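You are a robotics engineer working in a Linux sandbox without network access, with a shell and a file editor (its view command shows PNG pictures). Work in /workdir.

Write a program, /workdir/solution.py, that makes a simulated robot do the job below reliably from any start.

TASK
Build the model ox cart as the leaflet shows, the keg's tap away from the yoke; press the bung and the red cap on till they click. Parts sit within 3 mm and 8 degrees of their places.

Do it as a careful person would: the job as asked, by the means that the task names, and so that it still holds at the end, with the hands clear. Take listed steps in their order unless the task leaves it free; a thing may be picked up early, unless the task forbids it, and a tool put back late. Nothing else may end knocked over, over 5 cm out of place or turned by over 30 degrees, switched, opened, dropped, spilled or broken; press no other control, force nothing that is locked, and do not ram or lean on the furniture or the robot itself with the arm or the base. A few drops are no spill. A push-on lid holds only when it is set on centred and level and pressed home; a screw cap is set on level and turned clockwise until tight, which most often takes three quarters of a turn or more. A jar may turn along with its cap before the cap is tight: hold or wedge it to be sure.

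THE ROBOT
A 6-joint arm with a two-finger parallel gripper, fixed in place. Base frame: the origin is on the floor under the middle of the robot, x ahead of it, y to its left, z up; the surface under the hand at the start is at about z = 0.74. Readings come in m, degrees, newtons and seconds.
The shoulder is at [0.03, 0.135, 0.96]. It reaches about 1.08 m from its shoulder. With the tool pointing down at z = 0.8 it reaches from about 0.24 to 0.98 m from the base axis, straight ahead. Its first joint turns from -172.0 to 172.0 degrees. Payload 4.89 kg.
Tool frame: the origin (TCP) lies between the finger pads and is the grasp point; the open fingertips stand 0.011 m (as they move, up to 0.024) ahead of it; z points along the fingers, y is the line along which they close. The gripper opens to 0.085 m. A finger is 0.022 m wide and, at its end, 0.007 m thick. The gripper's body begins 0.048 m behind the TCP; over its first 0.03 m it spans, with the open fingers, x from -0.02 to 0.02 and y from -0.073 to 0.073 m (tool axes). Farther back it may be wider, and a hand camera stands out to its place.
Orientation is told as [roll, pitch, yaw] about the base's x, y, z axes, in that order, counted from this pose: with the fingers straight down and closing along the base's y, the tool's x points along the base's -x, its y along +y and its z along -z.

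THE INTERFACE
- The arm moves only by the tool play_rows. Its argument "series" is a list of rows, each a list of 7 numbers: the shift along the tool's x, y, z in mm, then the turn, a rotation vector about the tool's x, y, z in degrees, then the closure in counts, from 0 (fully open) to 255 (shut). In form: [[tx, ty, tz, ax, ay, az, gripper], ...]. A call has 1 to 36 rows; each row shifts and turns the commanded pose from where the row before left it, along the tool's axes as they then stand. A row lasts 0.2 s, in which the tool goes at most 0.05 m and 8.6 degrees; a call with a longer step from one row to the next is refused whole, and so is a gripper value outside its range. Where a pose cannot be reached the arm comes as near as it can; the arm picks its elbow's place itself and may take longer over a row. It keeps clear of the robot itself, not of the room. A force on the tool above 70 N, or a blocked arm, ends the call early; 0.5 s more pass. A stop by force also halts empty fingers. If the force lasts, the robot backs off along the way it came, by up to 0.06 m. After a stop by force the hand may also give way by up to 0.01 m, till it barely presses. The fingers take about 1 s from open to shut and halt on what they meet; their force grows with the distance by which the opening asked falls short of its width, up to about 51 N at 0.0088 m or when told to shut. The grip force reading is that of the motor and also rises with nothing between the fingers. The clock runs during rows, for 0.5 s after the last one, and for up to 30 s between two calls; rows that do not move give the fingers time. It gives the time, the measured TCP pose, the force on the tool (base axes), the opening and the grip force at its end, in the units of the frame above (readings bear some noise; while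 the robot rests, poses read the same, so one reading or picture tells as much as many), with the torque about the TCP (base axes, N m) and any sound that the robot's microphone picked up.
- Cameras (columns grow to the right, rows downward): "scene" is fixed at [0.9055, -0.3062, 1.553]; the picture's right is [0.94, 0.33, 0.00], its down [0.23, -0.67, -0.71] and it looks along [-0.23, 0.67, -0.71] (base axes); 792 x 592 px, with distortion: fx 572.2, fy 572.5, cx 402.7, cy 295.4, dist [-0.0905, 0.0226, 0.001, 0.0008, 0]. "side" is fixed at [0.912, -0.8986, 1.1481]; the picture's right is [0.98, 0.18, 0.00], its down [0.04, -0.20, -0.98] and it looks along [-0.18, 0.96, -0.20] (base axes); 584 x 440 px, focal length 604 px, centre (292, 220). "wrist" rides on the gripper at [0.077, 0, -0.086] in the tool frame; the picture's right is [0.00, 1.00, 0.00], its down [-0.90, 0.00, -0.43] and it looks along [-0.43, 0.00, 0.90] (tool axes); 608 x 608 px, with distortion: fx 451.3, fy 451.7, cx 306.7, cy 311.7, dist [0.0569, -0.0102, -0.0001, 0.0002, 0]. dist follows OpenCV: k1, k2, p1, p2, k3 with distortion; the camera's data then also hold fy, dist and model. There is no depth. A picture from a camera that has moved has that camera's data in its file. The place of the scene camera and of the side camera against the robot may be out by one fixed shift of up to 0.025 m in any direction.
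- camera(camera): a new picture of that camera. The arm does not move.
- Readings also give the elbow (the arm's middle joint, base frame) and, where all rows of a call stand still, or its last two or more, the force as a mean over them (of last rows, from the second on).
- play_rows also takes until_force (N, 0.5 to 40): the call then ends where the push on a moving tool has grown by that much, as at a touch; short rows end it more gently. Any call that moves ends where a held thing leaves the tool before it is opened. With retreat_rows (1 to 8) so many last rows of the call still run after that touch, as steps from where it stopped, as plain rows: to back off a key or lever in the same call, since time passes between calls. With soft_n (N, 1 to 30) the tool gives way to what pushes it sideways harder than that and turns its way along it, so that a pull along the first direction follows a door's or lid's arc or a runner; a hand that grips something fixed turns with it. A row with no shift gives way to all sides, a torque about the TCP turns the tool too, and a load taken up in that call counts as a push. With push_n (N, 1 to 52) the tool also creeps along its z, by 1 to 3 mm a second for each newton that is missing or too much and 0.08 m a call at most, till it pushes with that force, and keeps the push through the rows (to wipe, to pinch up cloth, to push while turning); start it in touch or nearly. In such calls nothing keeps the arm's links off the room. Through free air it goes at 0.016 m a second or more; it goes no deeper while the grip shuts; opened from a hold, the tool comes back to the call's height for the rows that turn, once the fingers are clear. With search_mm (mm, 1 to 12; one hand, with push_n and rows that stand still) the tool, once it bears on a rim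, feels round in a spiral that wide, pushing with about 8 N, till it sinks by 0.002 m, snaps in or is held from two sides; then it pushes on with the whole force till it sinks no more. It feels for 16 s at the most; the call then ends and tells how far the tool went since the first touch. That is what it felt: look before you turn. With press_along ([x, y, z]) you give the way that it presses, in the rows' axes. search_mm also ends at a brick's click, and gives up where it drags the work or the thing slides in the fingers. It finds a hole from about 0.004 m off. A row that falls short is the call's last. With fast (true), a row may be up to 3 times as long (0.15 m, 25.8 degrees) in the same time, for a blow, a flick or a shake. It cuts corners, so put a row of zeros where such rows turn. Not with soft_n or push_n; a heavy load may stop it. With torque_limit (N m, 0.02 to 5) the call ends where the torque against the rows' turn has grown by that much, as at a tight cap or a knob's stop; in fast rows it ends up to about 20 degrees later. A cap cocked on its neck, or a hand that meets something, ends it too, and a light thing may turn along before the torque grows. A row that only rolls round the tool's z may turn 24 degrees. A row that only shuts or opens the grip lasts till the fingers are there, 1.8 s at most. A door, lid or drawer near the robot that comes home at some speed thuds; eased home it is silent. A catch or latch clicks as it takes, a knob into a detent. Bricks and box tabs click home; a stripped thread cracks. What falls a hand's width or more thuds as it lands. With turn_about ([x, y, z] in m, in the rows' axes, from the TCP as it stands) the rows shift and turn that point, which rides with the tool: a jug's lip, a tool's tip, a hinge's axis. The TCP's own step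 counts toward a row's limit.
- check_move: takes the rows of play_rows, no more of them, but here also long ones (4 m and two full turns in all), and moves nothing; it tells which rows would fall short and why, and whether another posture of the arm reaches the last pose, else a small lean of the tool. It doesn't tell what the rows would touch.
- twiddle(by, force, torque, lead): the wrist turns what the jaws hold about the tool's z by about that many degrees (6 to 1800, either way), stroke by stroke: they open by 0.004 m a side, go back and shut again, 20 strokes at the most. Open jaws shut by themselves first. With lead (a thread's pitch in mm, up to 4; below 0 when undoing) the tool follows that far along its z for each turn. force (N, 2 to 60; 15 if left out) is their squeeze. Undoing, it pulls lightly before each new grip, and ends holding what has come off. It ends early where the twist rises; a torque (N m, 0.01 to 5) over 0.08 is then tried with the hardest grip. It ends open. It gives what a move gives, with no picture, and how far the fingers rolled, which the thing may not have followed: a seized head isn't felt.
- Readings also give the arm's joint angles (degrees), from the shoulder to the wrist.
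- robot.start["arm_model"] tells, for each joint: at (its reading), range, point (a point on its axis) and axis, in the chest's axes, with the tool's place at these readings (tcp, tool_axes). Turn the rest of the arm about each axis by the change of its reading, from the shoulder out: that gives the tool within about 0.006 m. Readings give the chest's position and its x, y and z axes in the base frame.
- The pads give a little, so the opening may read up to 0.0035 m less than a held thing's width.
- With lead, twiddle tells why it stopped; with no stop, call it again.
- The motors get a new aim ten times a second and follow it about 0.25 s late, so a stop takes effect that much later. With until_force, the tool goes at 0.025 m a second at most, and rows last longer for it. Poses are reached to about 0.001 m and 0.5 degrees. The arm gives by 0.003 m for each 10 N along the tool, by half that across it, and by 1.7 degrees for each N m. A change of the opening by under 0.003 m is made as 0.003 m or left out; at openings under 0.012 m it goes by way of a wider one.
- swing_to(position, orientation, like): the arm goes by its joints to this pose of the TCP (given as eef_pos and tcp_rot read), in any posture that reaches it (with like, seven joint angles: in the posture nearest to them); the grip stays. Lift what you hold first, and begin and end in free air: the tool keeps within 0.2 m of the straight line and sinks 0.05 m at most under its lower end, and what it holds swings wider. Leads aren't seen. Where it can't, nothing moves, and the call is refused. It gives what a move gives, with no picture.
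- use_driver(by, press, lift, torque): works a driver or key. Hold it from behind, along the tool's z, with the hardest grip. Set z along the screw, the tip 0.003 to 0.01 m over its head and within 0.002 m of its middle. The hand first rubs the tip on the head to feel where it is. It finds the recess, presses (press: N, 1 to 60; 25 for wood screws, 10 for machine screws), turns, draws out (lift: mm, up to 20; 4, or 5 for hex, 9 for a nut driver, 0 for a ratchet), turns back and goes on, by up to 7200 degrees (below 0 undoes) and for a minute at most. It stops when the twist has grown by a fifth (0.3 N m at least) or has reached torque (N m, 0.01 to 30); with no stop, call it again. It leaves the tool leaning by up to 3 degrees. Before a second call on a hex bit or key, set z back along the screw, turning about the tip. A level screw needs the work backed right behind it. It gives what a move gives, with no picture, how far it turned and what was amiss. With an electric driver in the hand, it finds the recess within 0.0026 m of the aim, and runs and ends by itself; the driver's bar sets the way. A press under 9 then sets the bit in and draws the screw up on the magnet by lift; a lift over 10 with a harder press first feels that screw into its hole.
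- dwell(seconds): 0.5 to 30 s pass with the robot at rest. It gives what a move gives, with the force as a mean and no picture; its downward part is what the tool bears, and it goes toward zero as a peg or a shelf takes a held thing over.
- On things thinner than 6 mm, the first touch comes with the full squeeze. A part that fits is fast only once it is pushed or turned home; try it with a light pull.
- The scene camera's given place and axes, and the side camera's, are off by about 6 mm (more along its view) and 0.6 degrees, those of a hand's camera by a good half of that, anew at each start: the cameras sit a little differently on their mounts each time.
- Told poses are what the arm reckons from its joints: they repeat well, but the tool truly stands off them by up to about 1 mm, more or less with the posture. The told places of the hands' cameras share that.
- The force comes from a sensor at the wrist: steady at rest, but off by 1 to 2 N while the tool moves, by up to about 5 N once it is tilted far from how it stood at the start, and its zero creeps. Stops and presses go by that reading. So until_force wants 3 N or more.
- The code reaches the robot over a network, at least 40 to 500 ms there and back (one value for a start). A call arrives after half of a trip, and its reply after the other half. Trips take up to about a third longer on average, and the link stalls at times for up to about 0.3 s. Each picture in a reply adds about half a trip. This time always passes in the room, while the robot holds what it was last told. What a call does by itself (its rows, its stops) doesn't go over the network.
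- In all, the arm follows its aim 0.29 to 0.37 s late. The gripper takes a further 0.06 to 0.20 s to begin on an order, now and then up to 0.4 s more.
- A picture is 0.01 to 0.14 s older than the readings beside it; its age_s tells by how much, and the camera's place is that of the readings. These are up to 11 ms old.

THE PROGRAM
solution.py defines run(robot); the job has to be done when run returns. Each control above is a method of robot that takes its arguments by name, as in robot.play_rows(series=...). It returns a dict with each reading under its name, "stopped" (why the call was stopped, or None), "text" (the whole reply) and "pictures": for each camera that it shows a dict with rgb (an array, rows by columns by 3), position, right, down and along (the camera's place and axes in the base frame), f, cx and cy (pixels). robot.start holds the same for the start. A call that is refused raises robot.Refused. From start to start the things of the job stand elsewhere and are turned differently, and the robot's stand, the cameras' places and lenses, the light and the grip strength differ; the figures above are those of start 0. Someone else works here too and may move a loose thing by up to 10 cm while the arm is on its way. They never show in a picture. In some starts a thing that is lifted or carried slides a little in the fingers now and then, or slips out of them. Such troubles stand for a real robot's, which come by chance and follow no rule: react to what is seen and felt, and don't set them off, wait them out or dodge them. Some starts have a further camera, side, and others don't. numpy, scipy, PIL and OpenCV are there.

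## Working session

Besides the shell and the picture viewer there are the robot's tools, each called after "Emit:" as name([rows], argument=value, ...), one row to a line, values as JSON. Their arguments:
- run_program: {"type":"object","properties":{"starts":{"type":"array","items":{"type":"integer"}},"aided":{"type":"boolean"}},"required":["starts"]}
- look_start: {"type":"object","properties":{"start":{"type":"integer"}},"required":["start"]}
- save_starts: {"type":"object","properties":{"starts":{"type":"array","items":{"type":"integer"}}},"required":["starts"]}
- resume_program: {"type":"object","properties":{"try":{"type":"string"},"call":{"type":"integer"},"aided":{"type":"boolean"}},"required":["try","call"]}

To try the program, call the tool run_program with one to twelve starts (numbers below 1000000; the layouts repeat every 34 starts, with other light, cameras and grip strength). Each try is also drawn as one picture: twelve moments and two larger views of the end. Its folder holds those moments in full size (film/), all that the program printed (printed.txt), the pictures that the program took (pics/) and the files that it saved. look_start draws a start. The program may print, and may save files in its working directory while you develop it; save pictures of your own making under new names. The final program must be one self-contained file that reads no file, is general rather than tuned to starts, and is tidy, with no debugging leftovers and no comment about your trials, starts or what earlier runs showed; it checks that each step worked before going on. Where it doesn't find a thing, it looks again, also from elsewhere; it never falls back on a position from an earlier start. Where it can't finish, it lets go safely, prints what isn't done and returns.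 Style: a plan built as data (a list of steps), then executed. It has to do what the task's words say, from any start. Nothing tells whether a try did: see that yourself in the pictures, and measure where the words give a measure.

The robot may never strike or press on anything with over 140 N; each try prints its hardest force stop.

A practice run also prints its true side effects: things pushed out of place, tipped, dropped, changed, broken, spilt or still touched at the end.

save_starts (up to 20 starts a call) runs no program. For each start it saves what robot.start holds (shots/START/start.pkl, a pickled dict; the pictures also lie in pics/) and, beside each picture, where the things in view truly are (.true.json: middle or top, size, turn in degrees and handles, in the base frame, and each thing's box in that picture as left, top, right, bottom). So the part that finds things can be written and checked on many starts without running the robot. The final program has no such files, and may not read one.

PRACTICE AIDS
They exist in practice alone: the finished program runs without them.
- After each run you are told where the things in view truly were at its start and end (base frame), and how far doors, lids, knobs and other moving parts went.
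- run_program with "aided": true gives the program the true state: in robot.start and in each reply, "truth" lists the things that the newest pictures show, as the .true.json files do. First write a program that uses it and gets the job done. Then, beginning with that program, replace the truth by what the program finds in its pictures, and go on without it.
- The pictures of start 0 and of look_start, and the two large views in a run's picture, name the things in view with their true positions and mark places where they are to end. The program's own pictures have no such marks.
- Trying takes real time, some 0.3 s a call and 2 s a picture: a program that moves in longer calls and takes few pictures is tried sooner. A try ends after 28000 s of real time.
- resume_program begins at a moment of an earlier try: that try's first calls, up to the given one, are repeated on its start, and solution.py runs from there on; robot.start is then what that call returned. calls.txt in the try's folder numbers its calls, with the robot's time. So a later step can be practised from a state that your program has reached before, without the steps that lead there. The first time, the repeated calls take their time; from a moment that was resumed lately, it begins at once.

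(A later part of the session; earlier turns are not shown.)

```bash
cd /workdir && ls && wc -l src/* && cat env.sh build.py && cat src/g_grasp.py
```

```text
build.py
dev.py
ed.py
env.sh
exp1.py
exp2.py
exp_common.py
fake.py
fit_frame.py
fit_joint.py
fit_pad.py
fit_parts.py
gt.py
gt2.py
lg.sh
mem.py
pics
runs
rv.py
shapefit.py
sheet.py
shots
solution.py
src
src_v1
start0
t1.py
t10.py
t11.py
t12.py
t13.py
t14.py
t15.py
t16.py
t17.py
t18.py
t19.py
t2.py
t3.py
t4.py
t5.py
t6.py
t7.py
t8.py
t9.py
truth.py
v
  150 src/a_geo.py
  194 src/b_shape.py
  216 src/c_models.py
  179 src/d_view.py
  222 src/e_find.py
  170 src/f_arm.py
  177 src/g_grasp.py
  286 src/h_scene.py
  349 src/i_job.py
   80 src/z_dev.py
 2023 total
export OMP_NUM_THREADS=1 OPENBLAS_NUM_THREADS=1
import glob,sys
fs=sorted(glob.glob('/workdir/src/[a-y]_*.py'))+(['/workdir/src/z_dev.py'] if 'final' not in sys.argv else [])
s=''.join(open(f).read() for f in fs)+''.join('\n'+a+'\n' for a in sys.argv[1:] if a!='final')
open('/workdir/solution.py','w').write(s); compile(s,'s','exec'); print(len(s.splitlines()),'lines')


# ---------------------------------------------------------------- choosing grasps

# The fingers close along axis on a width about centre, their tips one of the depths beyond it, at one of the leans.
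# A rough pinch leaves open how the part lies in the fingers, so it only serves to fetch a part from an awkward place.
Pinch = namedtuple("Pinch", "centre axis width depths cost leans rough", defaults=[range(0, 360, 15), False])
Grasp = namedtuple("Grasp", "T pinch cost")
Stance = namedtuple("Stance", "cost tool way opening")
Move = namedtuple("Move", "cost grasp take put origin site")

LIFT = 30 * Z
STEEP, BACKWARD = (0, 15, 30, 37.5, 45, 52.5, 60, 75, 90), (105, 120, 135, 150)


def askew(z, diameter, length, skews):
    """Rough pinches, not square to its axis, of a cylinder whose middle is at z."""
    return [Pinch((0, 0, z), turn(X, sign * skew) @ Y, round(np.abs(heading(skew)) @ (diameter, length, 0)), (3.5, 2.2),
                  7 + min(skew, 90 - skew) / 10, range(45, 136, 15), True) for skew in skews for sign in (-1, 1)]


PINCHES = {
    "wheel": [Pinch((0, 44, 0), Z, 12, (14,), 0, [180]), Pinch((0, 0, 11), Y, 28, (3,), 4, STEEP)],
    "pin": [Pinch((0, 0, z), Y, 13, (5, 3.5), (z - 9.5) / 4, STEEP) for z in (9.5, 12, 14.5)]
    + [Pinch((0, 0, 9.5), Y, 13, (3.5,), 2, BACKWARD), Pinch((0, 0, -1), Z, 42, (4, 3), 5, [0])]
    + askew(9.5, 13, 18, (12, 25, 40)) + askew(-1, 4, 42, [78]),
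    "bung": [Pinch((0, 0, z), Y, 18, (5, 3.5), (z - 8.5) / 4, STEEP) for z in (8.5, 11, 13.5)]
    + [Pinch((0, 0, 7), Y, 18, (3.5,), 2, (*BACKWARD, 180)), Pinch((0, 0, 4.5), Z, 25, (5, 3.5), 3, [0])]
    + askew(7.5, 18, 15, (15, 30, 45)) + askew(5, 13, 24, (60, 75)),
    "cap": [Pinch((0, 0, 7.5), Y, 18, (5, 3.5), 0, (*STEEP, *BACKWARD, 180)), Pinch((0, 0, 11.5), Y, 18, (3.5,), 3, STEEP),
            Pinch((0, 0, 10), Z, 20, (4,), 5, [0])] + askew(8, 18, 14, (20, 45)),
    "stake": [Pinch((0, 0, 63), Y, 12.2, (10, 5, 3.5), 0, STEEP), Pinch((0, 0, 40), Y, 12.5, (5, 3.5), 3, STEEP + BACKWARD),
              Pinch((0, 0, 12), Y, 13, (3.5,), 5, (60, 90, 120))],
    "saddle": [Pinch((0, 0, 6), X, 14, (4,), 0), Pinch((0, 18, 7), X, 14, (5,), 1.5),
               Pinch((0, 0, 10), Y, 58, (7, 4), 2), Pinch((0, 0, -1.5), Z, 19, (4,), 5)],
    "yoke": [Pinch((0, 0, 7), X, 20, (4.5,), 0), Pinch((0, 45, 11), X, 20, (7,), 3), Pinch((0, 45, 11), Z, 14, (6,), 5)],
    "keg": [Pinch((0, 0, 0), turn(X, roll) @ Y, 57, (12, 6), 0.7 * (roll % 22.5 > 0)) for roll in np.arange(0, 180, 11.25)],
}

# The turns about its own z axis after which a part looks as before.
ROUND = ("wheel", "pin", "bung", "cap", "stake")
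SPINS = {kind: np.array([pose(R=turn(Z, a)) for a in range(0, 360, 15 if kind in ROUND else 360 if kind == "keg" else 180)])
         for kind in PINCHES}
SPINS["wheel"] = np.r_[SPINS["wheel"], SPINS["wheel"] @ pose(R=turn(X, 180))]


def nearest_alike(kind, goal, T):
    """Of the poses in which a part looks as it does at the goal, the one nearest to T."""
    if kind not in ROUND:
        return min(goal @ SPINS[kind], key=lambda U: apart(U, T)[1])
    axis = -goal[:3, 2] if kind == "wheel" and goal[:3, 2] @ T[:3, 2] < 0 else goal[:3, 2]
    return pose(goal[:3, 3], swing(T[:3, 2], axis) @ T[:3, :3])


@functools.cache
def grasps(kind):
    """The tool poses, in a part's own frame, at which the fingers fit round it."""
    found, part = [], Room(None, [(SHAPES[kind], np.eye(4))])
    for pinch in PINCHES[kind]:
        first = np.cross(pinch.axis, X if abs(pinch.axis[0]) < 0.5 else -Y)
        for lean in pinch.leans:
            z = turn(pinch.axis, lean) @ first
            for (rank, depth), aside in itertools.product(enumerate(pinch.depths), (0, -3.8, 3.8, -7.5, 7.5)):
                R = axes(z, pinch.axis)
                T = pose(pinch.centre + R @ (aside, 0, depth - fingertip(pinch.width)), R)
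                if part.gap(hand_shape(round(pinch.width + 6)), T, 2) > 0.5:
                    cost = pinch.cost + 0.5 * rank + abs(aside) / 7
                    found += [Grasp(T, pinch, cost), Grasp(T @ pose(R=turn(Z, 180)), pinch, cost)]
    return found, np.array([g.T for g in found]), np.array([g.cost for g in found])


class Site:
    """A part's pose at which the hand takes it or lets it go.

    out is the shift that frees the part from there, and shunned lists tool poses that have not worked.
    """

    def __init__(self, room, kind, T, out=LIFT, shunned=()):
        self.room, self.kind, self.T, self.out, self.known = room, kind, T, out, {}
        if kind in ROUND and abs(T[2, 2]) < 0.97:
            T = pose(T[:3, 3], axes(T[:3, 2], np.cross(Z, T[:3, 2])))
        all_grasps, from_tool, _ = grasps(kind)
        self.spun = T @ SPINS[kind]
        upward = self.spun[:, 2] @ from_tool
        widths, rough = np.array([(g.pinch.width + 4.5, g.pinch.rough) for g in all_grasps]).T[..., None]
        lowest = upward @ (0, 0, 0, 1) + fingertip(widths) * upward[..., 2] - 11 * np.abs(upward[..., 0]) \
            - (widths / 2 + 7.5) * np.abs(upward[..., 1])
        possible = (upward[..., 2] < -0.42) & (lowest > TABLE + 0.5)
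        possible &= (rough == 0) | (np.abs(upward[..., 1]) < 0.27) & (abs(T[2, 2]) < 0.5)
        numbers, spins = np.nonzero(possible)
        tools = self.spun[spins] @ from_tool[numbers]
        costs = room.kinematics.strain(tools) + 3 * np.maximum(tools[:, 2, :3] @ (-0.67, 0, 0.74) + 0.5, 0)
        for tool in shunned:
            costs += 4 * ((tools[:, :3, :3] * tool[:3, :3]).sum((1, 2)) > 2.9)
        self.costs = np.full(possible.shape, np.inf, np.float32)
        self.costs[possible] = costs
        self.least = self.costs.min(1)

    def stance(self, number, width):
        """The best way to stand at the part with one of its grasps, or None."""
        if number not in self.known:
            found = []
            for i in np.argsort(self.costs[number]):
                if self.costs[number, i] >= min([np.inf] + [s.cost - 0.3 for s in found]):
                    break
                found += self.tried(self.spun[i] @ grasps(self.kind)[1][number], self.costs[number, i], width)
            self.known[number] = min(found, key=lambda s: s.cost, default=None)
        return self.known[number]

    def tried(self, tool, cost, width):
        def least(poses, opening):
            found = np.inf
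            for T in poses:
                found = min(found, self.room.clearance(T, opening))
                if found < 0.9:
                    break
            return found

        shut = least([tool, shifted(tool, self.out), shifted(tool, self.out / 2)], width)
        if shut >= 0.9:
            upward = unit(Z - tool[2, 1] * tool[:3, 1])
            for extra, (play, way) in enumerate(itertools.product((11, 7, 4.5), (upward, -tool[:3, 2]))):
                apart_ = least([shifted(tool, s * way) for s in (0, 12, 26, 42)], width + play)
                if apart_ >= 0.9:
                    tight = max(0, 1 - min(shut, apart_) / 6)
                    return [Stance(cost + 0.5 * extra + 2.5 * tight ** 2, tool, way, width + play)]
        return []


def shared_grasp(here, there, limit=np.inf, patience=400):
    """The best move from one site to another with one grasp, if there is one that costs less than the limit."""
    all_grasps, _, costs = grasps(here.kind)
    bounds, best = costs + here.least + there.least, None
    for number in np.argsort(bounds)[:patience]:
        if bounds[number] >= (best.cost - 0.5 if best else limit):
            break
        grasp = all_grasps[number]
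        a = here.stance(number, grasp.pinch.width)
        b = a and there.stance(number, grasp.pinch.width)
        if b and grasp.cost + a.cost + b.cost < (best.cost if best else limit):
            best = Move(grasp.cost + a.cost + b.cost, grasp, a, b, here, there)
    return best


def upright(kind, T, goal):
    """By how much a part has to be tipped to stand as it does at the goal."""
    tip = angle(T[2, :3], goal[2, :3])
    return abs(angle(T[2, :3], Z) - angle(goal[2, :3], Z)) if kind in ROUND else tip


def next_move(here, goal, places, bearable):
    """A part's move straight to its goal or, if that costs more than is bearable, to one of some places on the table."""
    kind, best = here.kind, shared_grasp(here, goal)
    if best and best.cost < bearable:
        return best
    base = grasps(kind)[2]
    yaws = range(0, 360, 45)
    stops = [Site(here.room, kind, pose(place, turn(Z, yaw)) @ rest)
             for place in places() for rest in RESTS[kind][:1 if kind == "bung" else None] for yaw in yaws
             if upright(kind, rest, goal.T) < upright(kind, here.T, goal.T) + 15 and upright(kind, rest, here.T) < 110]
    bounds = [((base + here.least + stop.least).min(), (base + goal.least + stop.least).min()) for stop in stops]
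    cost = best.cost if best else np.inf
    for number in np.argsort([max(b) + 0.3 * min(b) for b in bounds])[:40]:
        if max(bounds[number]) + 0.3 * min(bounds[number]) + 4 < cost:
            first = shared_grasp(here, stops[number], cost - 4)
            second = first and shared_grasp(stops[number], goal, cost - 4)
            both = second and max(first.cost, second.cost) + 0.3 * min(first.cost, second.cost) + 4
            if both and both < cost:
                best, cost = first, both
    if not best:
        for stop, (bound, _) in zip(stops, bounds):
            gain = (upright(kind, here.T, goal.T) - upright(kind, stop.T, goal.T)) / 4
            if gain > 4 and bound - gain < cost - 0.5:
                first = shared_grasp(here, stop, cost + gain)
                if first:
                    best, cost = first, first.cost - gain
    return best
```

```bash
cd /workdir && cat src/i_job.py
```

```text
# ---------------------------------------------------------------- the job

# A part's place is given in its host's frame, and out is the shift from which it comes in.
Step = namedtuple("Step", "action kind host place out", defaults=[None] * 4)

PLAN = [
    Step("survey", "table"),
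    *[Step("fit", "wheel", "frame", lying(Y, at=(-45, 67 * side, 78)), 61 * side * Y) for side in (1, -1)],
    *[Step("fit", "pin", "frame", pose((-45, 91.8 * side, 85.8)), 28 * Z) for side in (1, -1)],
    *[Step("fit", "saddle", "frame", pose((x, 0, 104)), 17 * Z) for x in (-73, -17)],
    Step("fit", "keg", "frame", pose((-45, 0, 140)), 20 * Z),
    Step("fit", "bung", "keg", pose((0, 0, 28.5)), 16 * Z),
    Step("press", "bung"),
    Step("check", "cart"),
    *[Step("fit", "stake", "frame", pose((x, y, 104)), 18 * Z) for x, y in STAKE_HOLES],
    Step("fit", "yoke", "frame", pose((135.4, 0, 104)), 28 * Z),
    Step("fit", "cap", "frame", pose((135.4, 0, 118)), 16 * Z),
    Step("press", "cap"),
    Step("check", "cart"),
]

# How far short of its place a part may be let go: it drops in by itself, or is pressed home afterwards.
SHORT = {"wheel": 2, "pin": 10, "saddle": 4, "keg": 3.5, "bung": 9.5, "stake": 5, "yoke": 5, "cap": 9.5}
PRESSED = [step.kind for step in PLAN if step.action == "press"]
# By how much a host may have moved since it was last seen, along and about the base's axes.
PLAY = {"frame": (1.5, 1.5, 0.2, 0.1, 0.1, 1), "keg": (0.7, 0.7, 0.3, 2, 2, 0.7)}
STAND_OFF, TRIES = 42, 10


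def squared(T, pinch):
    """A part's pose in the hand once the pads have centred it and turned it square to them."""
    axis = T[:3, :3] @ pinch.axis
    T = pivoted(T, swing(axis, np.sign(axis[1]) * Y), np.array(pinch.centre, float))
    return shifted(T, -apply(T, pinch.centre)[1] * Y)


def hover(site, stance):
    """The tool pose at which the held part is looked at before it goes to a site."""
    return shifted(stance.tool, site.out + 14 * unit(site.out))


class Builder:
    """Carries out the steps of the plan. For each step that is done, done holds the part that it dealt with."""

    def __init__(self, robot):
        self.scene = Scene(robot)
        self.arm, self.done, self.move, self.shunned = self.scene.arm, {}, None, []

    def host(self, step):
        return self.scene.all(step.host)[0]

    def goal(self, step):
        T = self.host(step).T
        return T @ step.place, T[:3, :3] @ step.out

    def undo(self, part):
        """Counts a part as loose again."""
        self.done, part.host = {number: thing for number, thing in self.done.items() if thing is not part}, None

    # ---- handling one part

    def take(self, part):
        scene, arm, stance, grasp = self.scene, self.arm, self.move.take, self.move.grasp
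        part.T, before = nearest_alike(part.kind, part.T, stance.tool @ inv(grasp.T)), shifted(stance.tool, STAND_OFF * stance.way)
        if scene.room().clearance(before, arm.opening) < 8 or arm.opening < stance.opening:
            arm.open_to(stance.opening)
        scene.travel(before, 40)
        if not scene.refit(part, [scene.look()], (1.5, 1.5, 0.4, 1, 1, 3), scene.bodies(part)):
            if part.host:
                part.host.doubted = True
            part.doubted = True
            raise Setback(f"the {part.kind} is not where it was")
        tool = part.T @ grasp.T
        arm.open_to(stance.opening)
        arm.line(shifted(tool, STAND_OFF * stance.way))
        stopped = arm.feel(tool, 8) and apart(arm.at, tool)[0] > 2
        part.host, arm.clicked = None, False
        if not stopped:
            arm.shut()
        if stopped or not (8 if grasp.pinch.rough else grasp.pinch.width - 4.5) < arm.opening < grasp.pinch.width + 2:
            arm.open_to(stance.opening)
            arm.line(shifted(tool, STAND_OFF * stance.way))
            self.shunned.append(tool)
            raise Setback(f"the fingers did not get hold of the {part.kind}")
        scene.held, scene.in_hand = part, squared(inv(arm.at) @ part.T, grasp.pinch)
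        if arm.feel(shifted(arm.aim, self.move.origin.out), 40, 4):
            raise Setback(f"the {part.kind} did not come along")

    def holds(self):
        return self.arm.opening > min(self.move.grasp.pinch.width / 2, 8)

    def sight(self, view):
        """Corrects the pose of the held part, which may have slid in the fingers, and tells whether it was seen."""
        scene, shape, pivot = self.scene, self.scene.held.shape, np.array(self.move.grasp.pinch.centre, float)
        others, was = scene.bodies(*scene.family(scene.held)), view.tool @ scene.in_hand
        spread, best = np.array((2, 0.3, 2, 0.7, 5, 0.7)), (-1, None)
        for x, z, tip in sorted(itertools.product((0, -5, 5), (0, -4, 4, 9), (0, -12, 12, -25, 25)), key=np.linalg.norm):
            T = view.tool @ shifted(pivoted(scene.in_hand, turn(Y, tip), pivot), (x, 0, z))
            T = fit(shape, T, [view], stiffness(spread, view.tool[:3, :3]), others, (12, 8, 5, 3, 2), pivot=pivot)
            best = max(best, (agreement(shape, T, [view], others)[0] - np.linalg.norm((x, z, tip / 3)) / 150, T), key=lambda b: b[0])
            if best[0] > 0.62:
                break
        value, T = best
        if value < 0.3:
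            return False
        slide = offset(was, T, pivot)
        if np.linalg.norm(slide[:3]) < 2.2 and np.linalg.norm(slide[3:]) < 5:
            T = fit(shape, T, [view], stiffness(spread / (12, 1, 12, 1, 5, 1), view.tool[:3, :3]), others, (3, 2), was, pivot)
        scene.in_hand = inv(view.tool) @ T
        return True

    def tool_for(self, goal):
        return nearest_alike(self.scene.held.kind, goal, self.arm.aim @ self.scene.in_hand) @ inv(self.scene.in_hand)

    def line_up(self, step):
        """From a picture of the held part and its host: the tool pose that puts the part in its place."""
        scene, view, host, part = self.scene, self.scene.look(), self.host(step), self.scene.held
        if not self.sight(view):
            raise Setback(f"the {part.kind} is not to be seen in the hand")
        if not scene.refit(host, [view], PLAY[host.kind], scene.bodies(host) + [(part.shape, view.tool @ scene.in_hand)], (6, 4, 3, 2)):
            host.doubted = True
            raise Setback(f"the {host.kind} is not where it was")
        tool = self.tool_for(self.goal(step)[0])
        if scene.room().clearance(tool, self.arm.opening) < -1.5:
            raise Setback(f"the {part.kind} has slid too far in the fingers")
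        return tool

    def let_go(self, stance):
        scene, arm, part = self.scene, self.arm, self.scene.held
        scene.move(part, arm.at @ scene.in_hand)
        scene.held = None
        arm.open_to(stance.opening)
        arm.feel(shifted(arm.aim, STAND_OFF * stance.way), 15, 5)

    def slide_in(self, step, tool, force):
        """Slides the held part into its place, and tells how far short of it the part stops."""
        arm, way = self.arm, unit(self.goal(step)[1])
        level = abs(way[2]) < 0.5
        if level:
            # A sideways push would move the light cart sooner than stop the hand, so the entry is checked by eye.
            arm.feel(shifted(tool, 0.65 * self.goal(step)[1]), force, 2)
            tool, before = self.line_up(step), tool
            if apart(tool, before)[0] > 4:
                return np.inf
            arm.aim = arm.at
            tool = shifted(arm.at, (tool - arm.at)[:3, 3] @ way * way)
        arm.feel(tool if level else shifted(tool, -2 * way), force, 2)
        return (arm.at - tool)[:3, 3] @ way

    def insert(self, step):
        scene, arm, stance, out = self.scene, self.arm, self.move.put, self.goal(step)[1]
        scene.travel(hover(self.move.site, stance), 40)
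        for force, aside in ((9, 0), (12, 1.4), (15, -1.4), (20, 0)):
            tool = self.line_up(step)
            away = (tool @ scene.in_hand)[:3, 3] - (tool @ scene.mount)[:3, 3]
            tool = shifted(tool, aside * unit(np.cross(np.cross(out, away), out)))
            arm.line(shifted(tool, out))
            try:
                if self.slide_in(step, tool, force) < SHORT[step.kind] and self.holds():
                    return self.let_go(stance)
            finally:
                if scene.held:
                    arm.feel(shifted(tool, out + 6 * unit(out)), 25, 4)
            if not self.holds():
                raise Setback(f"the {step.kind} slipped out")
        self.shunned.append(tool)
        raise Setback(f"the {step.kind} does not go in")

    def set_down(self, site, stance):
        scene, arm = self.scene, self.arm
        scene.travel(hover(site, stance), 40)
        tool = stance.tool
        if not self.move.grasp.pinch.rough and self.sight(scene.look()):
            if scene.room().clearance(self.tool_for(site.T), arm.opening) > -1:
                tool = self.tool_for(site.T)
        arm.line(shifted(tool, site.out))
        arm.feel(shifted(tool, -2 * unit(site.out)), 7, 2)
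        self.let_go(stance)

    def sits(self, step, part, views):
        """Tells whether the views show a part in its place or, before it is pressed, ready over it."""
        (goal, out), others = self.goal(step), self.scene.bodies(part)
        goal = nearest_alike(part.kind, goal, part.T)
        proud = part.kind in PRESSED and list(self.done.values()).count(part) < 2
        if proud:
            goal = shifted(goal, np.clip((part.T - goal)[:3, 3] @ unit(out), 0, 9) * unit(out))
        spread = (2, 0.5, 0.5, 6, 1, 1) if part.kind == "keg" else (0.4, 0.4, 3, 3, 3, 2)
        trials = [fit(part.shape, T, views, stiffness(spread, goal[:3, :3]), others, (6, 4, 3, 2), goal, 0 * X) for T in (goal, part.T)]
        value, T = max(((merit(part.shape, T, views, others, self.scene.palette), T) for T in trials), key=lambda t: t[0])
        if value > 0.35:
            self.scene.move(part, T)
        far, turned = apart(T, nearest_alike(part.kind, goal, T))
        most_far, most_turned = (4, 25) if proud else (2, 5.5) if part.kind == "keg" else (2.5, 7.5)
        return value > 0.35 and far < most_far and turned < most_turned

    def verify(self, step, part, views):
        """Tells whether a part sits right, looking again from close by if the given views leave a doubt."""
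        scene, host = self.scene, self.host(step)

        def shown(views):
            scene.refit(host, views, PLAY[host.kind], scene.bodies(host), (6, 4, 3, 2))
            return self.sits(step, part, views)

        return shown(views) or shown(scene.inspect(part) or [])

    def recover(self):
        """Empties the hand after a setback: puts a held part down, or notes where it fell."""
        scene, arm, part = self.scene, self.arm, self.scene.held
        arm.play([arm.at] * 3)
        if not part or not self.holds():
            if part:
                scene.held = None
                scene.move(part, pose(arm.at[:3, 3] * (1, 1, 0) + TABLE * Z) @ RESTS[part.kind][0])
            arm.feel(shifted(arm.aim, 15 * Z), 10, 5)
            return
        try:
            self.set_down(self.move.origin, self.move.take)
        except Setback:
            arm.play([arm.at] * 3)
            if self.holds():
                arm.feel(shifted(arm.aim, (TABLE - arm.aim[2, 3]) * Z), 5, 5)
                self.let_go(self.move.take)
            else:
                self.recover()

    # ---- the steps

    def survey(self, number, step):
        self.scene.survey()

    def plan_move(self, step, part, bearable):
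        """The next move for a part, or None. A part that is in its place already is drawn out the way it came."""
        scene, (T, out) = self.scene, self.goal(step)
        room, off = scene.room(part), (part.T - T)[:3, 3]
        engaged = np.linalg.norm(np.cross(off, unit(out))) < 6 and np.linalg.norm(off) < np.linalg.norm(out)
        lies = shifted(part.T, max(0, TABLE - apply(part.T, part.shape.corners)[:, 2].min()) * Z)
        for _ in range(6):
            here = Site(room, part.kind, lies, out if engaged else LIFT, self.shunned)
            move = next_move(here, Site(room, part.kind, T, out, self.shunned), lambda: scene.free_places(part, 3), bearable)
            if not move:
                break
            lifted, load = shifted(move.take.tool, here.out), (part.shape, inv(move.grasp.T))
            if not route(scene.room(), self.arm.aim, shifted(move.take.tool, STAND_OFF * move.take.way), move.take.opening):
                self.shunned.append(move.take.tool)
            elif not route(room, lifted, hover(move.site, move.put), move.grasp.pinch.width, load):
                self.shunned.append(move.put.tool)
            else:
                return move

    def fit(self, number, step):
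        scene = self.scene
        spares = [t for t in scene.all(step.kind) if t not in self.done.values()]
        spares.sort(key=lambda t: (bool(t.host), np.linalg.norm(t.middle - self.goal(step)[0][:3, 3])))
        for moves in range(6 + len(spares)):
            if not spares:
                raise Setback(f"the hand can't get at the {step.kind}")
            part = spares[0]
            if not part.host or part.doubted:
                scene.locate(part)
            self.move = self.plan_move(step, part, 13 + 4 * moves)
            if not self.move:
                spares.pop(0)
                continue
            self.take(part)
            if self.move.site.out is LIFT:
                self.set_down(self.move.site, self.move.put)
                continue
            self.insert(step)
            if self.verify(step, part, [scene.look()]):
                part.host = self.host(step)
                return part
        raise Setback(f"the {step.kind} is not in its place")

    def press(self, number, step):
        scene, arm, part, fitting = self.scene, self.arm, self.done[number - 1], PLAN[number - 1]
        room, over = scene.room(part), (fingertip(0) + 8) * Z
        tools = [pose(apply(part.T, part.shape.hi * Z) + over, looking(yaw)) for yaw in range(0, 360, 15)]
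        tool = min(tools, key=lambda T: arm.kinematics.strain(T) - min(room.clearance(T, 0), 10) + apart(T, arm.aim)[1] / 100)
        arm.open_to(40)
        scene.travel(shifted(tool, 20 * Z), 30)
        if not self.verify(fitting, part, [scene.look()]):
            self.undo(part)
            raise Setback(f"the {part.kind} is not where it was")
        home = nearest_alike(part.kind, self.goal(fitting)[0], part.T)
        top = apply(part.T, part.shape.hi * Z)
        lean = (apply(home, (part.shape.hi + (inv(home) @ part.T)[:3, 3]) * Z) - top) * (1, 1, 0)
        tool = pose(top + over + lean / 2, tool[:3, :3])
        scene.travel(shifted(tool, 10 * Z))
        arm.shut()
        if not arm.feel(shifted(tool, -14 * Z), 4, 2) and not arm.clicked and arm.force[2] < 2:
            arm.feel(shifted(tool, -20 * Z), 4, 2)
        if np.linalg.norm(lean) > 1.5:
            # A part that leans is stood up under a light touch; pressed as it is, it would shove its host aside.
            arm.play([shifted(arm.aim, lean * s) for s in np.linspace(0, 1, 8)], push_n=3)
            arm.aim = arm.at
        for force in (10, 20, 32, 44, 52, 52):
            if not arm.clicked:
                arm.play([arm.aim] * 7, push_n=force)
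        arm.aim = arm.at
        arm.line(shifted(arm.at, 60 * Z))
        self.done[number] = part
        if arm.clicked:
            scene.move(part, home)
            return part
        arm.open_to(40)
        if not self.verify(fitting, part, [scene.look()]):
            del self.done[number]
            raise Setback(f"the {part.kind} did not click")
        return part

    def check(self, number, step):
        """Looks over all that is fitted so far, except the saddles: they are hidden, but the keg shows how they sit."""
        scene, frame = self.scene, self.scene.all("frame")[0]
        views = scene.views_of(frame, 4, 330, (0, 20))
        if not scene.refit(frame, views, PLAY["frame"], scene.bodies(frame)):
            frame.doubted = True
            raise Setback("the frame is not where it was")
        for n, part in sorted(self.done.items()):
            if PLAN[n].action == "fit" and part.kind != "saddle" and not self.verify(PLAN[n], part, views):
                self.undo(part)
                raise Setback(f"the {part.kind} is out of place")

    def build(self):
        """Works through the plan, and returns the numbers of the steps that could not be done."""
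        setbacks = [0] * len(PLAN)
        while True:
            left = [n for n in range(len(PLAN)) if n not in self.done]
            if not left or setbacks[left[0]] >= TRIES:
                return left
            number, step = left[0], PLAN[left[0]]
            try:
                if setbacks[number] % 3 == 2 and self.scene.all("frame"):
                    self.scene.refresh()
                for thing in self.scene.things:
                    if thing.doubted and thing.kind in ("frame", "keg", *RACKS):
                        self.scene.locate(thing)
                self.done[number] = getattr(self, step.action)(number, step)
                self.shunned = []
            except Setback as setback:
                print(f"{step.action} {step.kind}: {setback}")
                setbacks[number] += 1
                self.recover()


def run(robot):
    left = Builder(robot).build()
    print("Not done: " + ", ".join(f"{PLAN[n].action} {PLAN[n].kind}" for n in left) if left else "The ox cart is built.")
```

```bash
cd /workdir && cat src/h_scene.py src/f_arm.py
```

```text
# ---------------------------------------------------------------- keeping track of the table

KIT = {"keg": 1, "saddle": 2, "pin": 2, "bung": 1, "cap": 1}
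MIDDLE, SPAN = np.array([520.0, 520.0, TABLE]), 750

# Sweeps over the table: the hand's distance from the robot, its bearing, its yaw against that bearing, its slant.
SWEEPS = [
    [(500, b, 0, 0) for b in (80, 48, 16)] + [(790, b, 0, 0) for b in range(2, 85, 16)]
    + [(700, b, 0, 35) for b in (68, 52, 36, 20)],
    [(800, b, 90, 0) for b in range(65, -20, -16)] + [(560, b, 70, 0) for b in (-15, 10, 35, 60)]
    + [(560, b, -90, 0) for b in (100, 75, 50, 25)] + [(800, b, -90, 0) for b in range(25, 100, 16)],
]


class Thing:
    """Something on the table, the host that it sits in or on, if any, and whether its pose is in doubt."""

    def __init__(self, kind, T, host=None):
        self.kind, self.shape, self.T, self.host, self.doubted = kind, SHAPES[kind], T, host, False

    def rides(self, other):
        return self.host is not None and (self.host is other or self.host.rides(other))

    @property
    def middle(self):
        return apply(self.T, self.shape.middle)


def looking(yaw, slant=0):
    """The hand pointing down, slanted the way that its camera looks."""
    return turn(Z, yaw) @ TOOL_DOWN @ turn(Y, -slant)


def pads_view(pictures, mount, opening):
    """The mean of some pictures, in which only the fingers stay sharp, with the camera placed to fit their pads."""
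    view = View(dict(pictures[0], rgb=sum(np.float32(p["rgb"]) for p in pictures) / len(pictures)), mount)
    pads, here = pads_shape(opening), np.eye(4)
    shifts = np.array([pose(mount[:3, :3] @ v) for v in np.mgrid[-12:13, -10:11, -16:17].reshape(3, -1).T])
    view.T = inv(shifts[Trace(pads, here, view).support(shifts).argmax()]) @ mount
    view.T = inv(fit(pads, here, [view], stiffness((3, 3, 3, 0.5, 0.5, 0.5)), (), (4, 3, 2, 2), pivot=view.T[:3, 3])) @ view.T
    view.tool = here
    return view


def adjusted(mount, sights):
    """Refines the camera's mount together with the poses of sights, each a (shape, pose, views, others, spread)."""
    first, poses = [mount] + [s[1] for s in sights], [mount] + [s[1] for s in sights]
    stiff = 1 / np.square(np.concatenate([(4, 4, 4, 0.7, 0.7, 0.7)] + [s[4] for s in sights]))
    for reach in (6, 4, 3, 2, 2):
        H, g = np.diag(stiff), stiff * np.concatenate([offset(T, U, 0 * X) for T, U in zip(poses, first)])
        for number, (shape, _, views, others, _) in enumerate(sights, 1):
            for view in views:
                view.T = view.tool @ poses[0]
                trace = Trace(shape, poses[number], view, others).search(reach)
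                miss, weight, points, across = trace.errors(poses[number], max(1.5, 1.2 * reach))
                J = np.zeros((len(miss), len(stiff)))
                J[:, :6] = -gradient(points, across, view.T[:3, 3]) @ np.kron(np.eye(2), view.tool[:3, :3])
                J[:, 6 * number:6 * number + 6] = gradient(points, across, poses[number][:3, 3])
                weight = weight / (0.6 * reach) ** 2
                H, g = H + J.T @ (J * weight[:, None]), g + J.T @ (weight * miss)
        poses = [nudged(T, step) for T, step in zip(poses, np.linalg.solve(H, g).reshape(-1, 6))]
    return poses


class Scene:
    """What is known of the things, and the looking that keeps it up to date."""

    def __init__(self, robot):
        self.arm = Arm(robot)
        self.waypoint = self.arm.aim
        self.told = self.mount = inv(self.arm.at) @ camera_pose(robot.start["pictures"]["wrist"])
        self.things, self.decoys, self.palette = [], [], None
        self.held = self.in_hand = None

    def all(self, *kinds):
        return [t for t in self.things if t.kind in kinds]

    def bodies(self, *without):
        return [(t.shape, t.T) for t in self.things if t not in without and t is not self.held]

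    def family(self, thing):
        return [t for t in self.things if t is thing or t.rides(thing)]

    def room(self, without=None):
        return Room(self.arm.kinematics, self.bodies(*self.family(without), *self.family(self.held)))

    def move(self, thing, T):
        for rider in self.things:
            if rider.host is thing:
                self.move(rider, T @ inv(thing.T) @ rider.T)
        thing.T = T

    def travel(self, T, wary=0):
        if np.isnan(self.arm.kinematics.joints(self.arm.aim)[0]):
            self.arm.line(self.waypoint)
        load = self.held and (self.held.shape, self.in_hand)
        poses = route(self.room(), self.arm.aim, T, self.arm.opening, load)
        if poses is None:
            raise Blocked("there is no free way for the arm")
        self.arm.follow(poses, wary)
        self.waypoint = T

    def view(self, picture):
        tool = camera_pose(picture) @ inv(self.told)
        return View(picture, tool @ self.mount, tool, [(hand_shape(round(self.arm.opening), False), tool)])

    def look(self):
        return self.view(self.arm.picture())

    def tour(self, stops):
        """Pictures from those of some tool poses that the arm can get to."""
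        self.arm.open_to(85)
        pictures = []
        for T in stops:
            try:
                self.travel(T)
            except Blocked:
                continue
            pictures.append(self.arm.picture())
        return pictures

    def sweep(self, number):
        return self.tour([pose(reach * heading(at) + (TABLE + 320) * Z, looking(at + yaw, slant))
                          for reach, at, yaw, slant in SWEEPS[number % len(SWEEPS)]])

    def vantages(self, thing, count, distance, slants=(0, 20)):
        """Tool poses from which the camera has a good look at a thing, from different sides."""
        room, others, target, options = self.room(), self.bodies(thing), thing.middle, []
        for yaw, slant, more in itertools.product(range(0, 360, 30), slants, (0, 70, 150)):
            R = looking(yaw, slant)
            along = R @ self.mount[:3, :3] @ unit((0, -0.1, 1))
            T = pose(target - (distance + more) * along - R @ self.mount[:3, 3], R)
            options.append((0.6 * self.arm.kinematics.strain(T) + more / 50 + rotvec(R @ self.arm.aim[:3, :3].T)[2] ** 2 / 4e4, T, along))
        points = apply(thing.T, thing.shape.dots[::12])

        @functools.cache
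        def flaw(number):
            T = options[number][1]
            if room.clearance(T, 85) < 19:
                return np.inf
            hidden = np.zeros(len(points), bool)
            for shape, U in others:
                hidden |= shape.hides(apply(inv(U), points), apply(inv(U) @ T, self.mount[:3, 3]))
            return 10 * hidden.mean()

        chosen = []
        for _ in range(count):
            costs = [cost + sum(max(0, 50 - angle(along, options[c][2])) / 7 for c in chosen) for cost, _, along in options]
            best = (np.inf, None)
            for number in np.argsort(costs):
                if costs[number] < best[0] and number not in chosen:
                    best = min(best, (costs[number] + flaw(number), number), key=lambda b: b[0])
            if best[1] is not None:
                chosen.append(best[1])
        return [options[number][1] for number in chosen]

    def views_of(self, thing, count, distance, slants=(0, 20)):
        return [self.view(p) for p in self.tour(self.vantages(thing, count, distance, slants))]

    def spot(self, kind, views, centre=MIDDLE, span=SPAN, thing=None):
        """The merit and the pose of a thing in the views: of a known one, or else of one more of its kind."""
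        others = self.bodies(*self.family(thing))
        fixtures = [(t.shape, t.T) for t in self.all("frame", *RACKS) if kind in PINCHES]
        starts = ([thing.T] if thing else []) + guesses(kind, views, others, fixtures, self.palette, centre, span)
        starts = [T for T in starts if all(np.linalg.norm(apply(T, SHAPES[kind].middle) - d) > 15 for d in self.decoys)]
        return best_fit(kind, starts, views, others, self.palette)

    def add_fixtures(self, views):
        for kind in ("frame", *RACKS):
            if not self.all(kind):
                value, T = self.spot(kind if kind == "frame" else "full " + kind, views)
                if value > 0.5:
                    rack = Thing(kind, T)
                    self.things += [rack] + [Thing(RACKS[kind], T @ U, rack) for _, U in SEATS.get(RACKS.get(kind), [])]
        for _ in range(2 - len(self.all("leaflet"))):
            others = self.bodies()
            hems = guesses("hem", views, others, [], self.palette, MIDDLE, SPAN)
            value, T = max((leaflet_at(hem, views, others, self.palette) for hem in hems), key=lambda f: f[0], default=(0, None))
            if value > 0.35:
                self.things.append(Thing("leaflet", T))

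    def add_parts(self, views):
        for kind, count in KIT.items():
            for _ in range(count - len(self.all(kind))):
                value, T = self.spot(kind, views)
                self.things.append(Thing(kind, T if value > 0.3 else pose(MIDDLE - 100 * Z)))

    def calibrate(self, pads, views):
        fixtures = self.all("frame", *RACKS)
        sights = [(t.shape, t.T, views, self.bodies(t), (5, 5, 1, 0.05, 0.05, 3)) for t in fixtures]
        sights.append((pads_shape(round(self.arm.opening, 1)), np.eye(4), [pads], (), (0.6, 0.6, 0.3, 0.2, 0.15, 0.4)))
        mount, *poses, shift = adjusted(self.mount, sights)
        for thing, T in zip(fixtures, poses):
            self.move(thing, T)
        for view in views:
            view.T = view.tool @ mount
        self.mount, self.told = inv(shift) @ mount, inv(shift) @ self.told
        self.arm.reckon_from(shift)

    def survey(self):
        """Finds how the camera sits, the cart's frame, the racks, the leaflets and the loose parts."""
        pictures = self.sweep(0)
        pads = pads_view(pictures, self.told, round(self.arm.opening, 1))
        self.mount, views = pads.T, []
        for number in range(1, len(SWEEPS) + 1):
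            views += [self.view(p) for p in pictures]
            self.palette = palette_from(views)
            self.add_fixtures(views)
            if len(self.all("frame", *RACKS)) > len(RACKS) or number == len(SWEEPS):
                break
            pictures = self.sweep(number)
        if not self.all("frame"):
            raise Setback("the cart's frame is not to be seen")
        views += self.views_of(self.all("frame")[0], 4, 340, [0])
        self.calibrate(pads, views)
        self.add_parts(views)

    def inspect(self, thing):
        """Looks at a thing from close by. Gives the views if it is where it was thought to be, or near it."""
        for _ in range(2):
            views = self.views_of(thing, 3 if thing.kind == "keg" else 2, 170 + 1.1 * thing.shape.radius)
            value, T = self.spot(thing.kind, views, thing.middle, 125, thing)
            if value < 0.5:
                return None
            moved = np.linalg.norm(apply(T, thing.shape.middle) - thing.middle)
            self.move(thing, T)
            if moved < 35:
                break
        thing.doubted = False
        return views

    def locate(self, thing):
        """Looks for a thing where it was last, then round about, then all over the table."""
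        self.decoys = []
        if self.inspect(thing):
            return
        for number in range(-1, len(SWEEPS)):
            if number < 0:
                views, region = self.views_of(thing, 3, 400, (0, 25)), (thing.middle, 320)
            else:
                views, region = [self.view(p) for p in self.sweep(number + 1)], (MIDDLE, SPAN)
            for _ in range(3):
                value, T = self.spot(thing.kind, views, *region, thing)
                if value < 0.35:
                    break
                self.move(thing, T)
                if self.inspect(thing):
                    return
                self.decoys.append(apply(T, thing.shape.middle))
        raise Setback(f"a {thing.kind} is not to be seen")

    def refresh(self):
        """Looks over the table for things that have been moved."""
        views = [self.view(p) for p in self.sweep(0)]
        for thing in self.things:
            others = self.bodies(thing)
            if not thing.host and thing.kind != "leaflet" and merit(thing.shape, thing.T, views, others, self.palette) < 0.4:
                value, T = self.spot(thing.kind, views, thing.middle, 130, thing)
                if value > 0.4:
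                    self.move(thing, T)
        self.add_fixtures(views)

    def refit(self, thing, views, spread, others, reaches=(8, 5, 3, 2)):
        """Corrects a thing's pose from some views, and tells whether they show it there."""
        T = fit(thing.shape, thing.T, views, stiffness(spread), others, reaches)
        seen = merit(thing.shape, T, views, others, self.palette) > 0.45
        if seen:
            self.move(thing, T)
        return seen

    def free_places(self, part, count):
        """Bare bits of table among the things, handy for the arm, on which a part can be laid down."""
        grid = np.c_[np.mgrid[0:1000:25, -100:1000:25].reshape(2, -1).T, np.full(40 * 44, TABLE)]
        known = ConvexHull(np.concatenate([apply(T, shape.corners)[:, :2] for shape, T in self.bodies()]))
        inside = -(grid[:, :2] @ known.equations[:, :2].T + known.equations[:, 2]).max(1)
        space = np.min([gaps(grid + up * Z, self.bodies(part), 200) for up in (1, 60, 120)], 0) - part.shape.radius
        costs = np.abs(np.linalg.norm(grid[:, :2], axis=1) - 640) / 8 - np.minimum(space, 80)
        costs += np.linalg.norm(grid - part.middle, axis=1) / 12 - np.minimum(inside, 70)
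        costs[(space < 12) | (inside < 25)] = np.inf
        places = []
        while len(places) < count and costs.min() < np.inf:
            places.append(grid[costs.argmin()])
            costs[np.linalg.norm(grid - places[-1], axis=1) < 130] = np.inf
        return places


# ---------------------------------------------------------------- moving the arm

class Setback(Exception):
    """Something went otherwise than planned; the step can be tried again."""


class Blocked(Setback):
    """No way was found for the arm, so it has not moved."""


class Room:
    """The things that the robot has to keep clear of."""

    def __init__(self, kinematics, bodies):
        self.kinematics, self.bodies = kinematics, bodies
        self.clouds = [apply(T, shape.cloud) for shape, T in bodies]
        self.boxes = np.array([(c.min(0), c.max(0)) for c in self.clouds]).reshape(-1, 2, 3)

    def around(self, points, limit):
        return np.flatnonzero(np.all((self.boxes[:, 0] < points.max(0) + limit) & (self.boxes[:, 1] > points.min(0) - limit), 1))

    def gap(self, shape, T, limit=20):
        corners = apply(T, shape.corners)
        near = self.around(corners, limit)
        if not len(near):
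            return limit
        return min(gaps(np.concatenate([self.clouds[i] for i in near]), [(shape, T)], limit).min(),
                   gaps(corners, [self.bodies[i] for i in near], limit).min())

    def clearance(self, tool, opening, load=None):
        """The least distance of the arm, the hand and its load (shape, pose in the hand) from everything else."""
        q = self.kinematics.joints(tool)
        if np.isnan(q[0]):
            return -np.inf
        elbow, first, second, third = self.kinematics.links(q)[1]
        balls = np.concatenate([np.linspace(a, b, 6) for a, b in [
            ((elbow + first) / 2, first), (first + 0.2 * (first - second), second), (second + 0.2 * (second - third), third),
            (third - 20 * tool[:3, 2], third + 40 * tool[:3, 2])]])
        found = [gaps(balls, [self.bodies[i] for i in self.around(balls, 80)], 80).min() - 58, balls[:, 2].min() - TABLE - 62]
        for shape, T in [(hand_shape(round(opening)), tool)] + ([(load[0], tool @ load[1])] if load else []):
            height = (shape.corners @ T[2, :3]).min() + T[2, 3] - TABLE
            found += [self.gap(shape, T), height + 4 * (height > 0.85)]
        return min(found)


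def paced(path, longest=44.0, count=1):
    """Poses along a path over 0..1, one for each row, that start and stop gently."""
    while True:
        s = np.linspace(0, 1, count + 1)
        poses = [path(x) for x in 0.25 * s + 0.75 * s * s * (3 - 2 * s)]
        worst = max(max(d / longest, a / 7.8) for d, a in map(apart, poses, poses[1:]))
        if worst <= 1:
            return poses[1:]
        count = int(count * min(worst, 3)) + 1


def route(room, A, B, opening, load=None):
    """Rows' poses from A to B: up as far as needed, across by the joints, and down. None if there is no way."""
    kinematics = room.kinematics

    def clear(poses, margin):
        middles = [between(a, b, 0.5) for a, b in zip(poses, poses[1:])]
        return all(room.clearance(T, opening, load) >= margin for T in poses + middles)

    def lifts(T):
        """Poses above T, drawn in where they would be out of reach, for as long as the way up to them is free."""
        margin = min(room.clearance(T, opening, load) - 1, 3)
        found = [T]
        while found[-1][2, 3] < TABLE + 400:
            ups = [shifted(found[-1], 25 * Z - pull * unit(T[:3, 3] * (1, 1, 0))) for pull in (0, 10, 25, 50, -25)]
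            up = next((U for U in ups if kinematics.joints(U)[2] > 18 and clear([found[-1], U], margin)), None)
            if up is None:
                break
            found.append(up)
        return found

    def leg(poses):
        along = lambda s: between(poses[min(int(s), len(poses) - 2)], poses[min(int(s), len(poses) - 2) + 1], s - min(int(s), len(poses) - 2))
        return paced(lambda s: along(s * (len(poses) - 1))) if len(poses) > 1 else []

    if np.isnan(kinematics.joints(np.array([A, B]))).any():
        return None
    ups, downs = lifts(A), lifts(B)
    lowest = 180 if np.linalg.norm((A - B)[:2, 3]) > 150 else 0
    for height in TABLE + np.arange(lowest, 420, 30):
        i, j = (min(np.searchsorted([T[2, 3] for T in side], height), len(side) - 1) for side in (ups, downs))
        qa, qb = kinematics.joints(np.array([ups[i], downs[j]]))
        across = paced(lambda s: kinematics.links(qa + s * (qb - qa))[0])
        if clear([ups[i]] + across, 8 if len(across) < 4 else 16):
            return leg(ups[:i + 1]) + across + leg(downs[j::-1])
    return None


class Arm:
    """Drives the robot, and keeps track of the pose that it was last told (aim) and the one that it reads (at)."""

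    def __init__(self, robot):
        self.robot, self.kinematics, self.pads, self.clicked = robot, Kinematics(robot.start), np.eye(4), False
        self.read(robot.start)
        self.aim, self.closure = self.at, 0

    def reckon_from(self, pads):
        """Takes the place where the pads truly are for the tool frame."""
        self.pads, self.aim, self.at = self.pads @ pads, self.aim @ pads, self.at @ pads

    def read(self, reply):
        self.at, self.opening = told_pose(reply) @ self.pads, 1000 * reply["gripper_width"]
        self.force = np.array(reply["contact_force"])
        self.listen(reply)

    def listen(self, reply):
        self.clicked |= bool(re.search("heard:.*(snap|click)", reply["text"]))

    def picture(self):
        reply = self.robot.camera(camera="wrist")
        self.listen(reply)
        return reply["pictures"]["wrist"]

    def play(self, poses, **options):
        """Runs through the poses, one a row, and tells whether it got to the end."""
        for first in range(0, len(poses), 36):
            some = poses[first:first + 36]
            steps = [self.pads @ inv(a) @ b @ inv(self.pads) for a, b in zip([self.aim] + some, some)]
            rows = [[*D[:3, 3].tolist(), *rotvec(D[:3, :3]).tolist(), self.closure] for D in steps]
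            try:
                reply = self.robot.play_rows(series=rows, **options)
            except self.robot.Refused as refusal:
                raise Setback(f"the robot refused a move: {refusal}")
            self.read(reply)
            if reply["stopped"] or "out of reach" in reply["text"]:
                self.aim = self.at
                return False
            self.aim = some[-1]
        return True

    def follow(self, poses, wary=0):
        """A move through free air, which over its last wary millimetres would end at a touch."""
        first = max([0] + [i + 1 for i, T in enumerate(poses) if apart(T, poses[-1])[0] >= wary])
        if wary:
            arrived = self.play(poses[:first]) and self.play(poses[first:] + poses[-1:], until_force=12)
        else:
            arrived = self.play(poses + poses[-1:])
        if not arrived:
            raise Setback("the arm was stopped on its way")
        far, turned = apart(self.aim, self.at)
        if far > 1.6 or turned > 0.8:
            self.aim = self.at
        else:
            self.aim = between(self.aim, self.at, 0.3)

    def line(self, T, longest=30.0):
        self.follow(paced(lambda s: between(self.aim, T, s), longest))

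    def feel(self, T, force, step=2.5):
        """Goes straight to T in short rows, and tells whether it met something on the way."""
        far, turned = apart(self.aim, T)
        count = int(max(far / step, turned / 2)) + 1
        return not self.play([between(self.aim, T, (i + 1) / count) for i in range(count)] + [T], until_force=force)

    def open_to(self, opening):
        closure = int(np.clip(round((85.3 - opening) / 0.3355), 0, 255))
        if closure != self.closure:
            self.closure = closure
            self.play([self.aim])

    def shut(self):
        self.closure = 255
        self.play([self.aim, self.aim])
```

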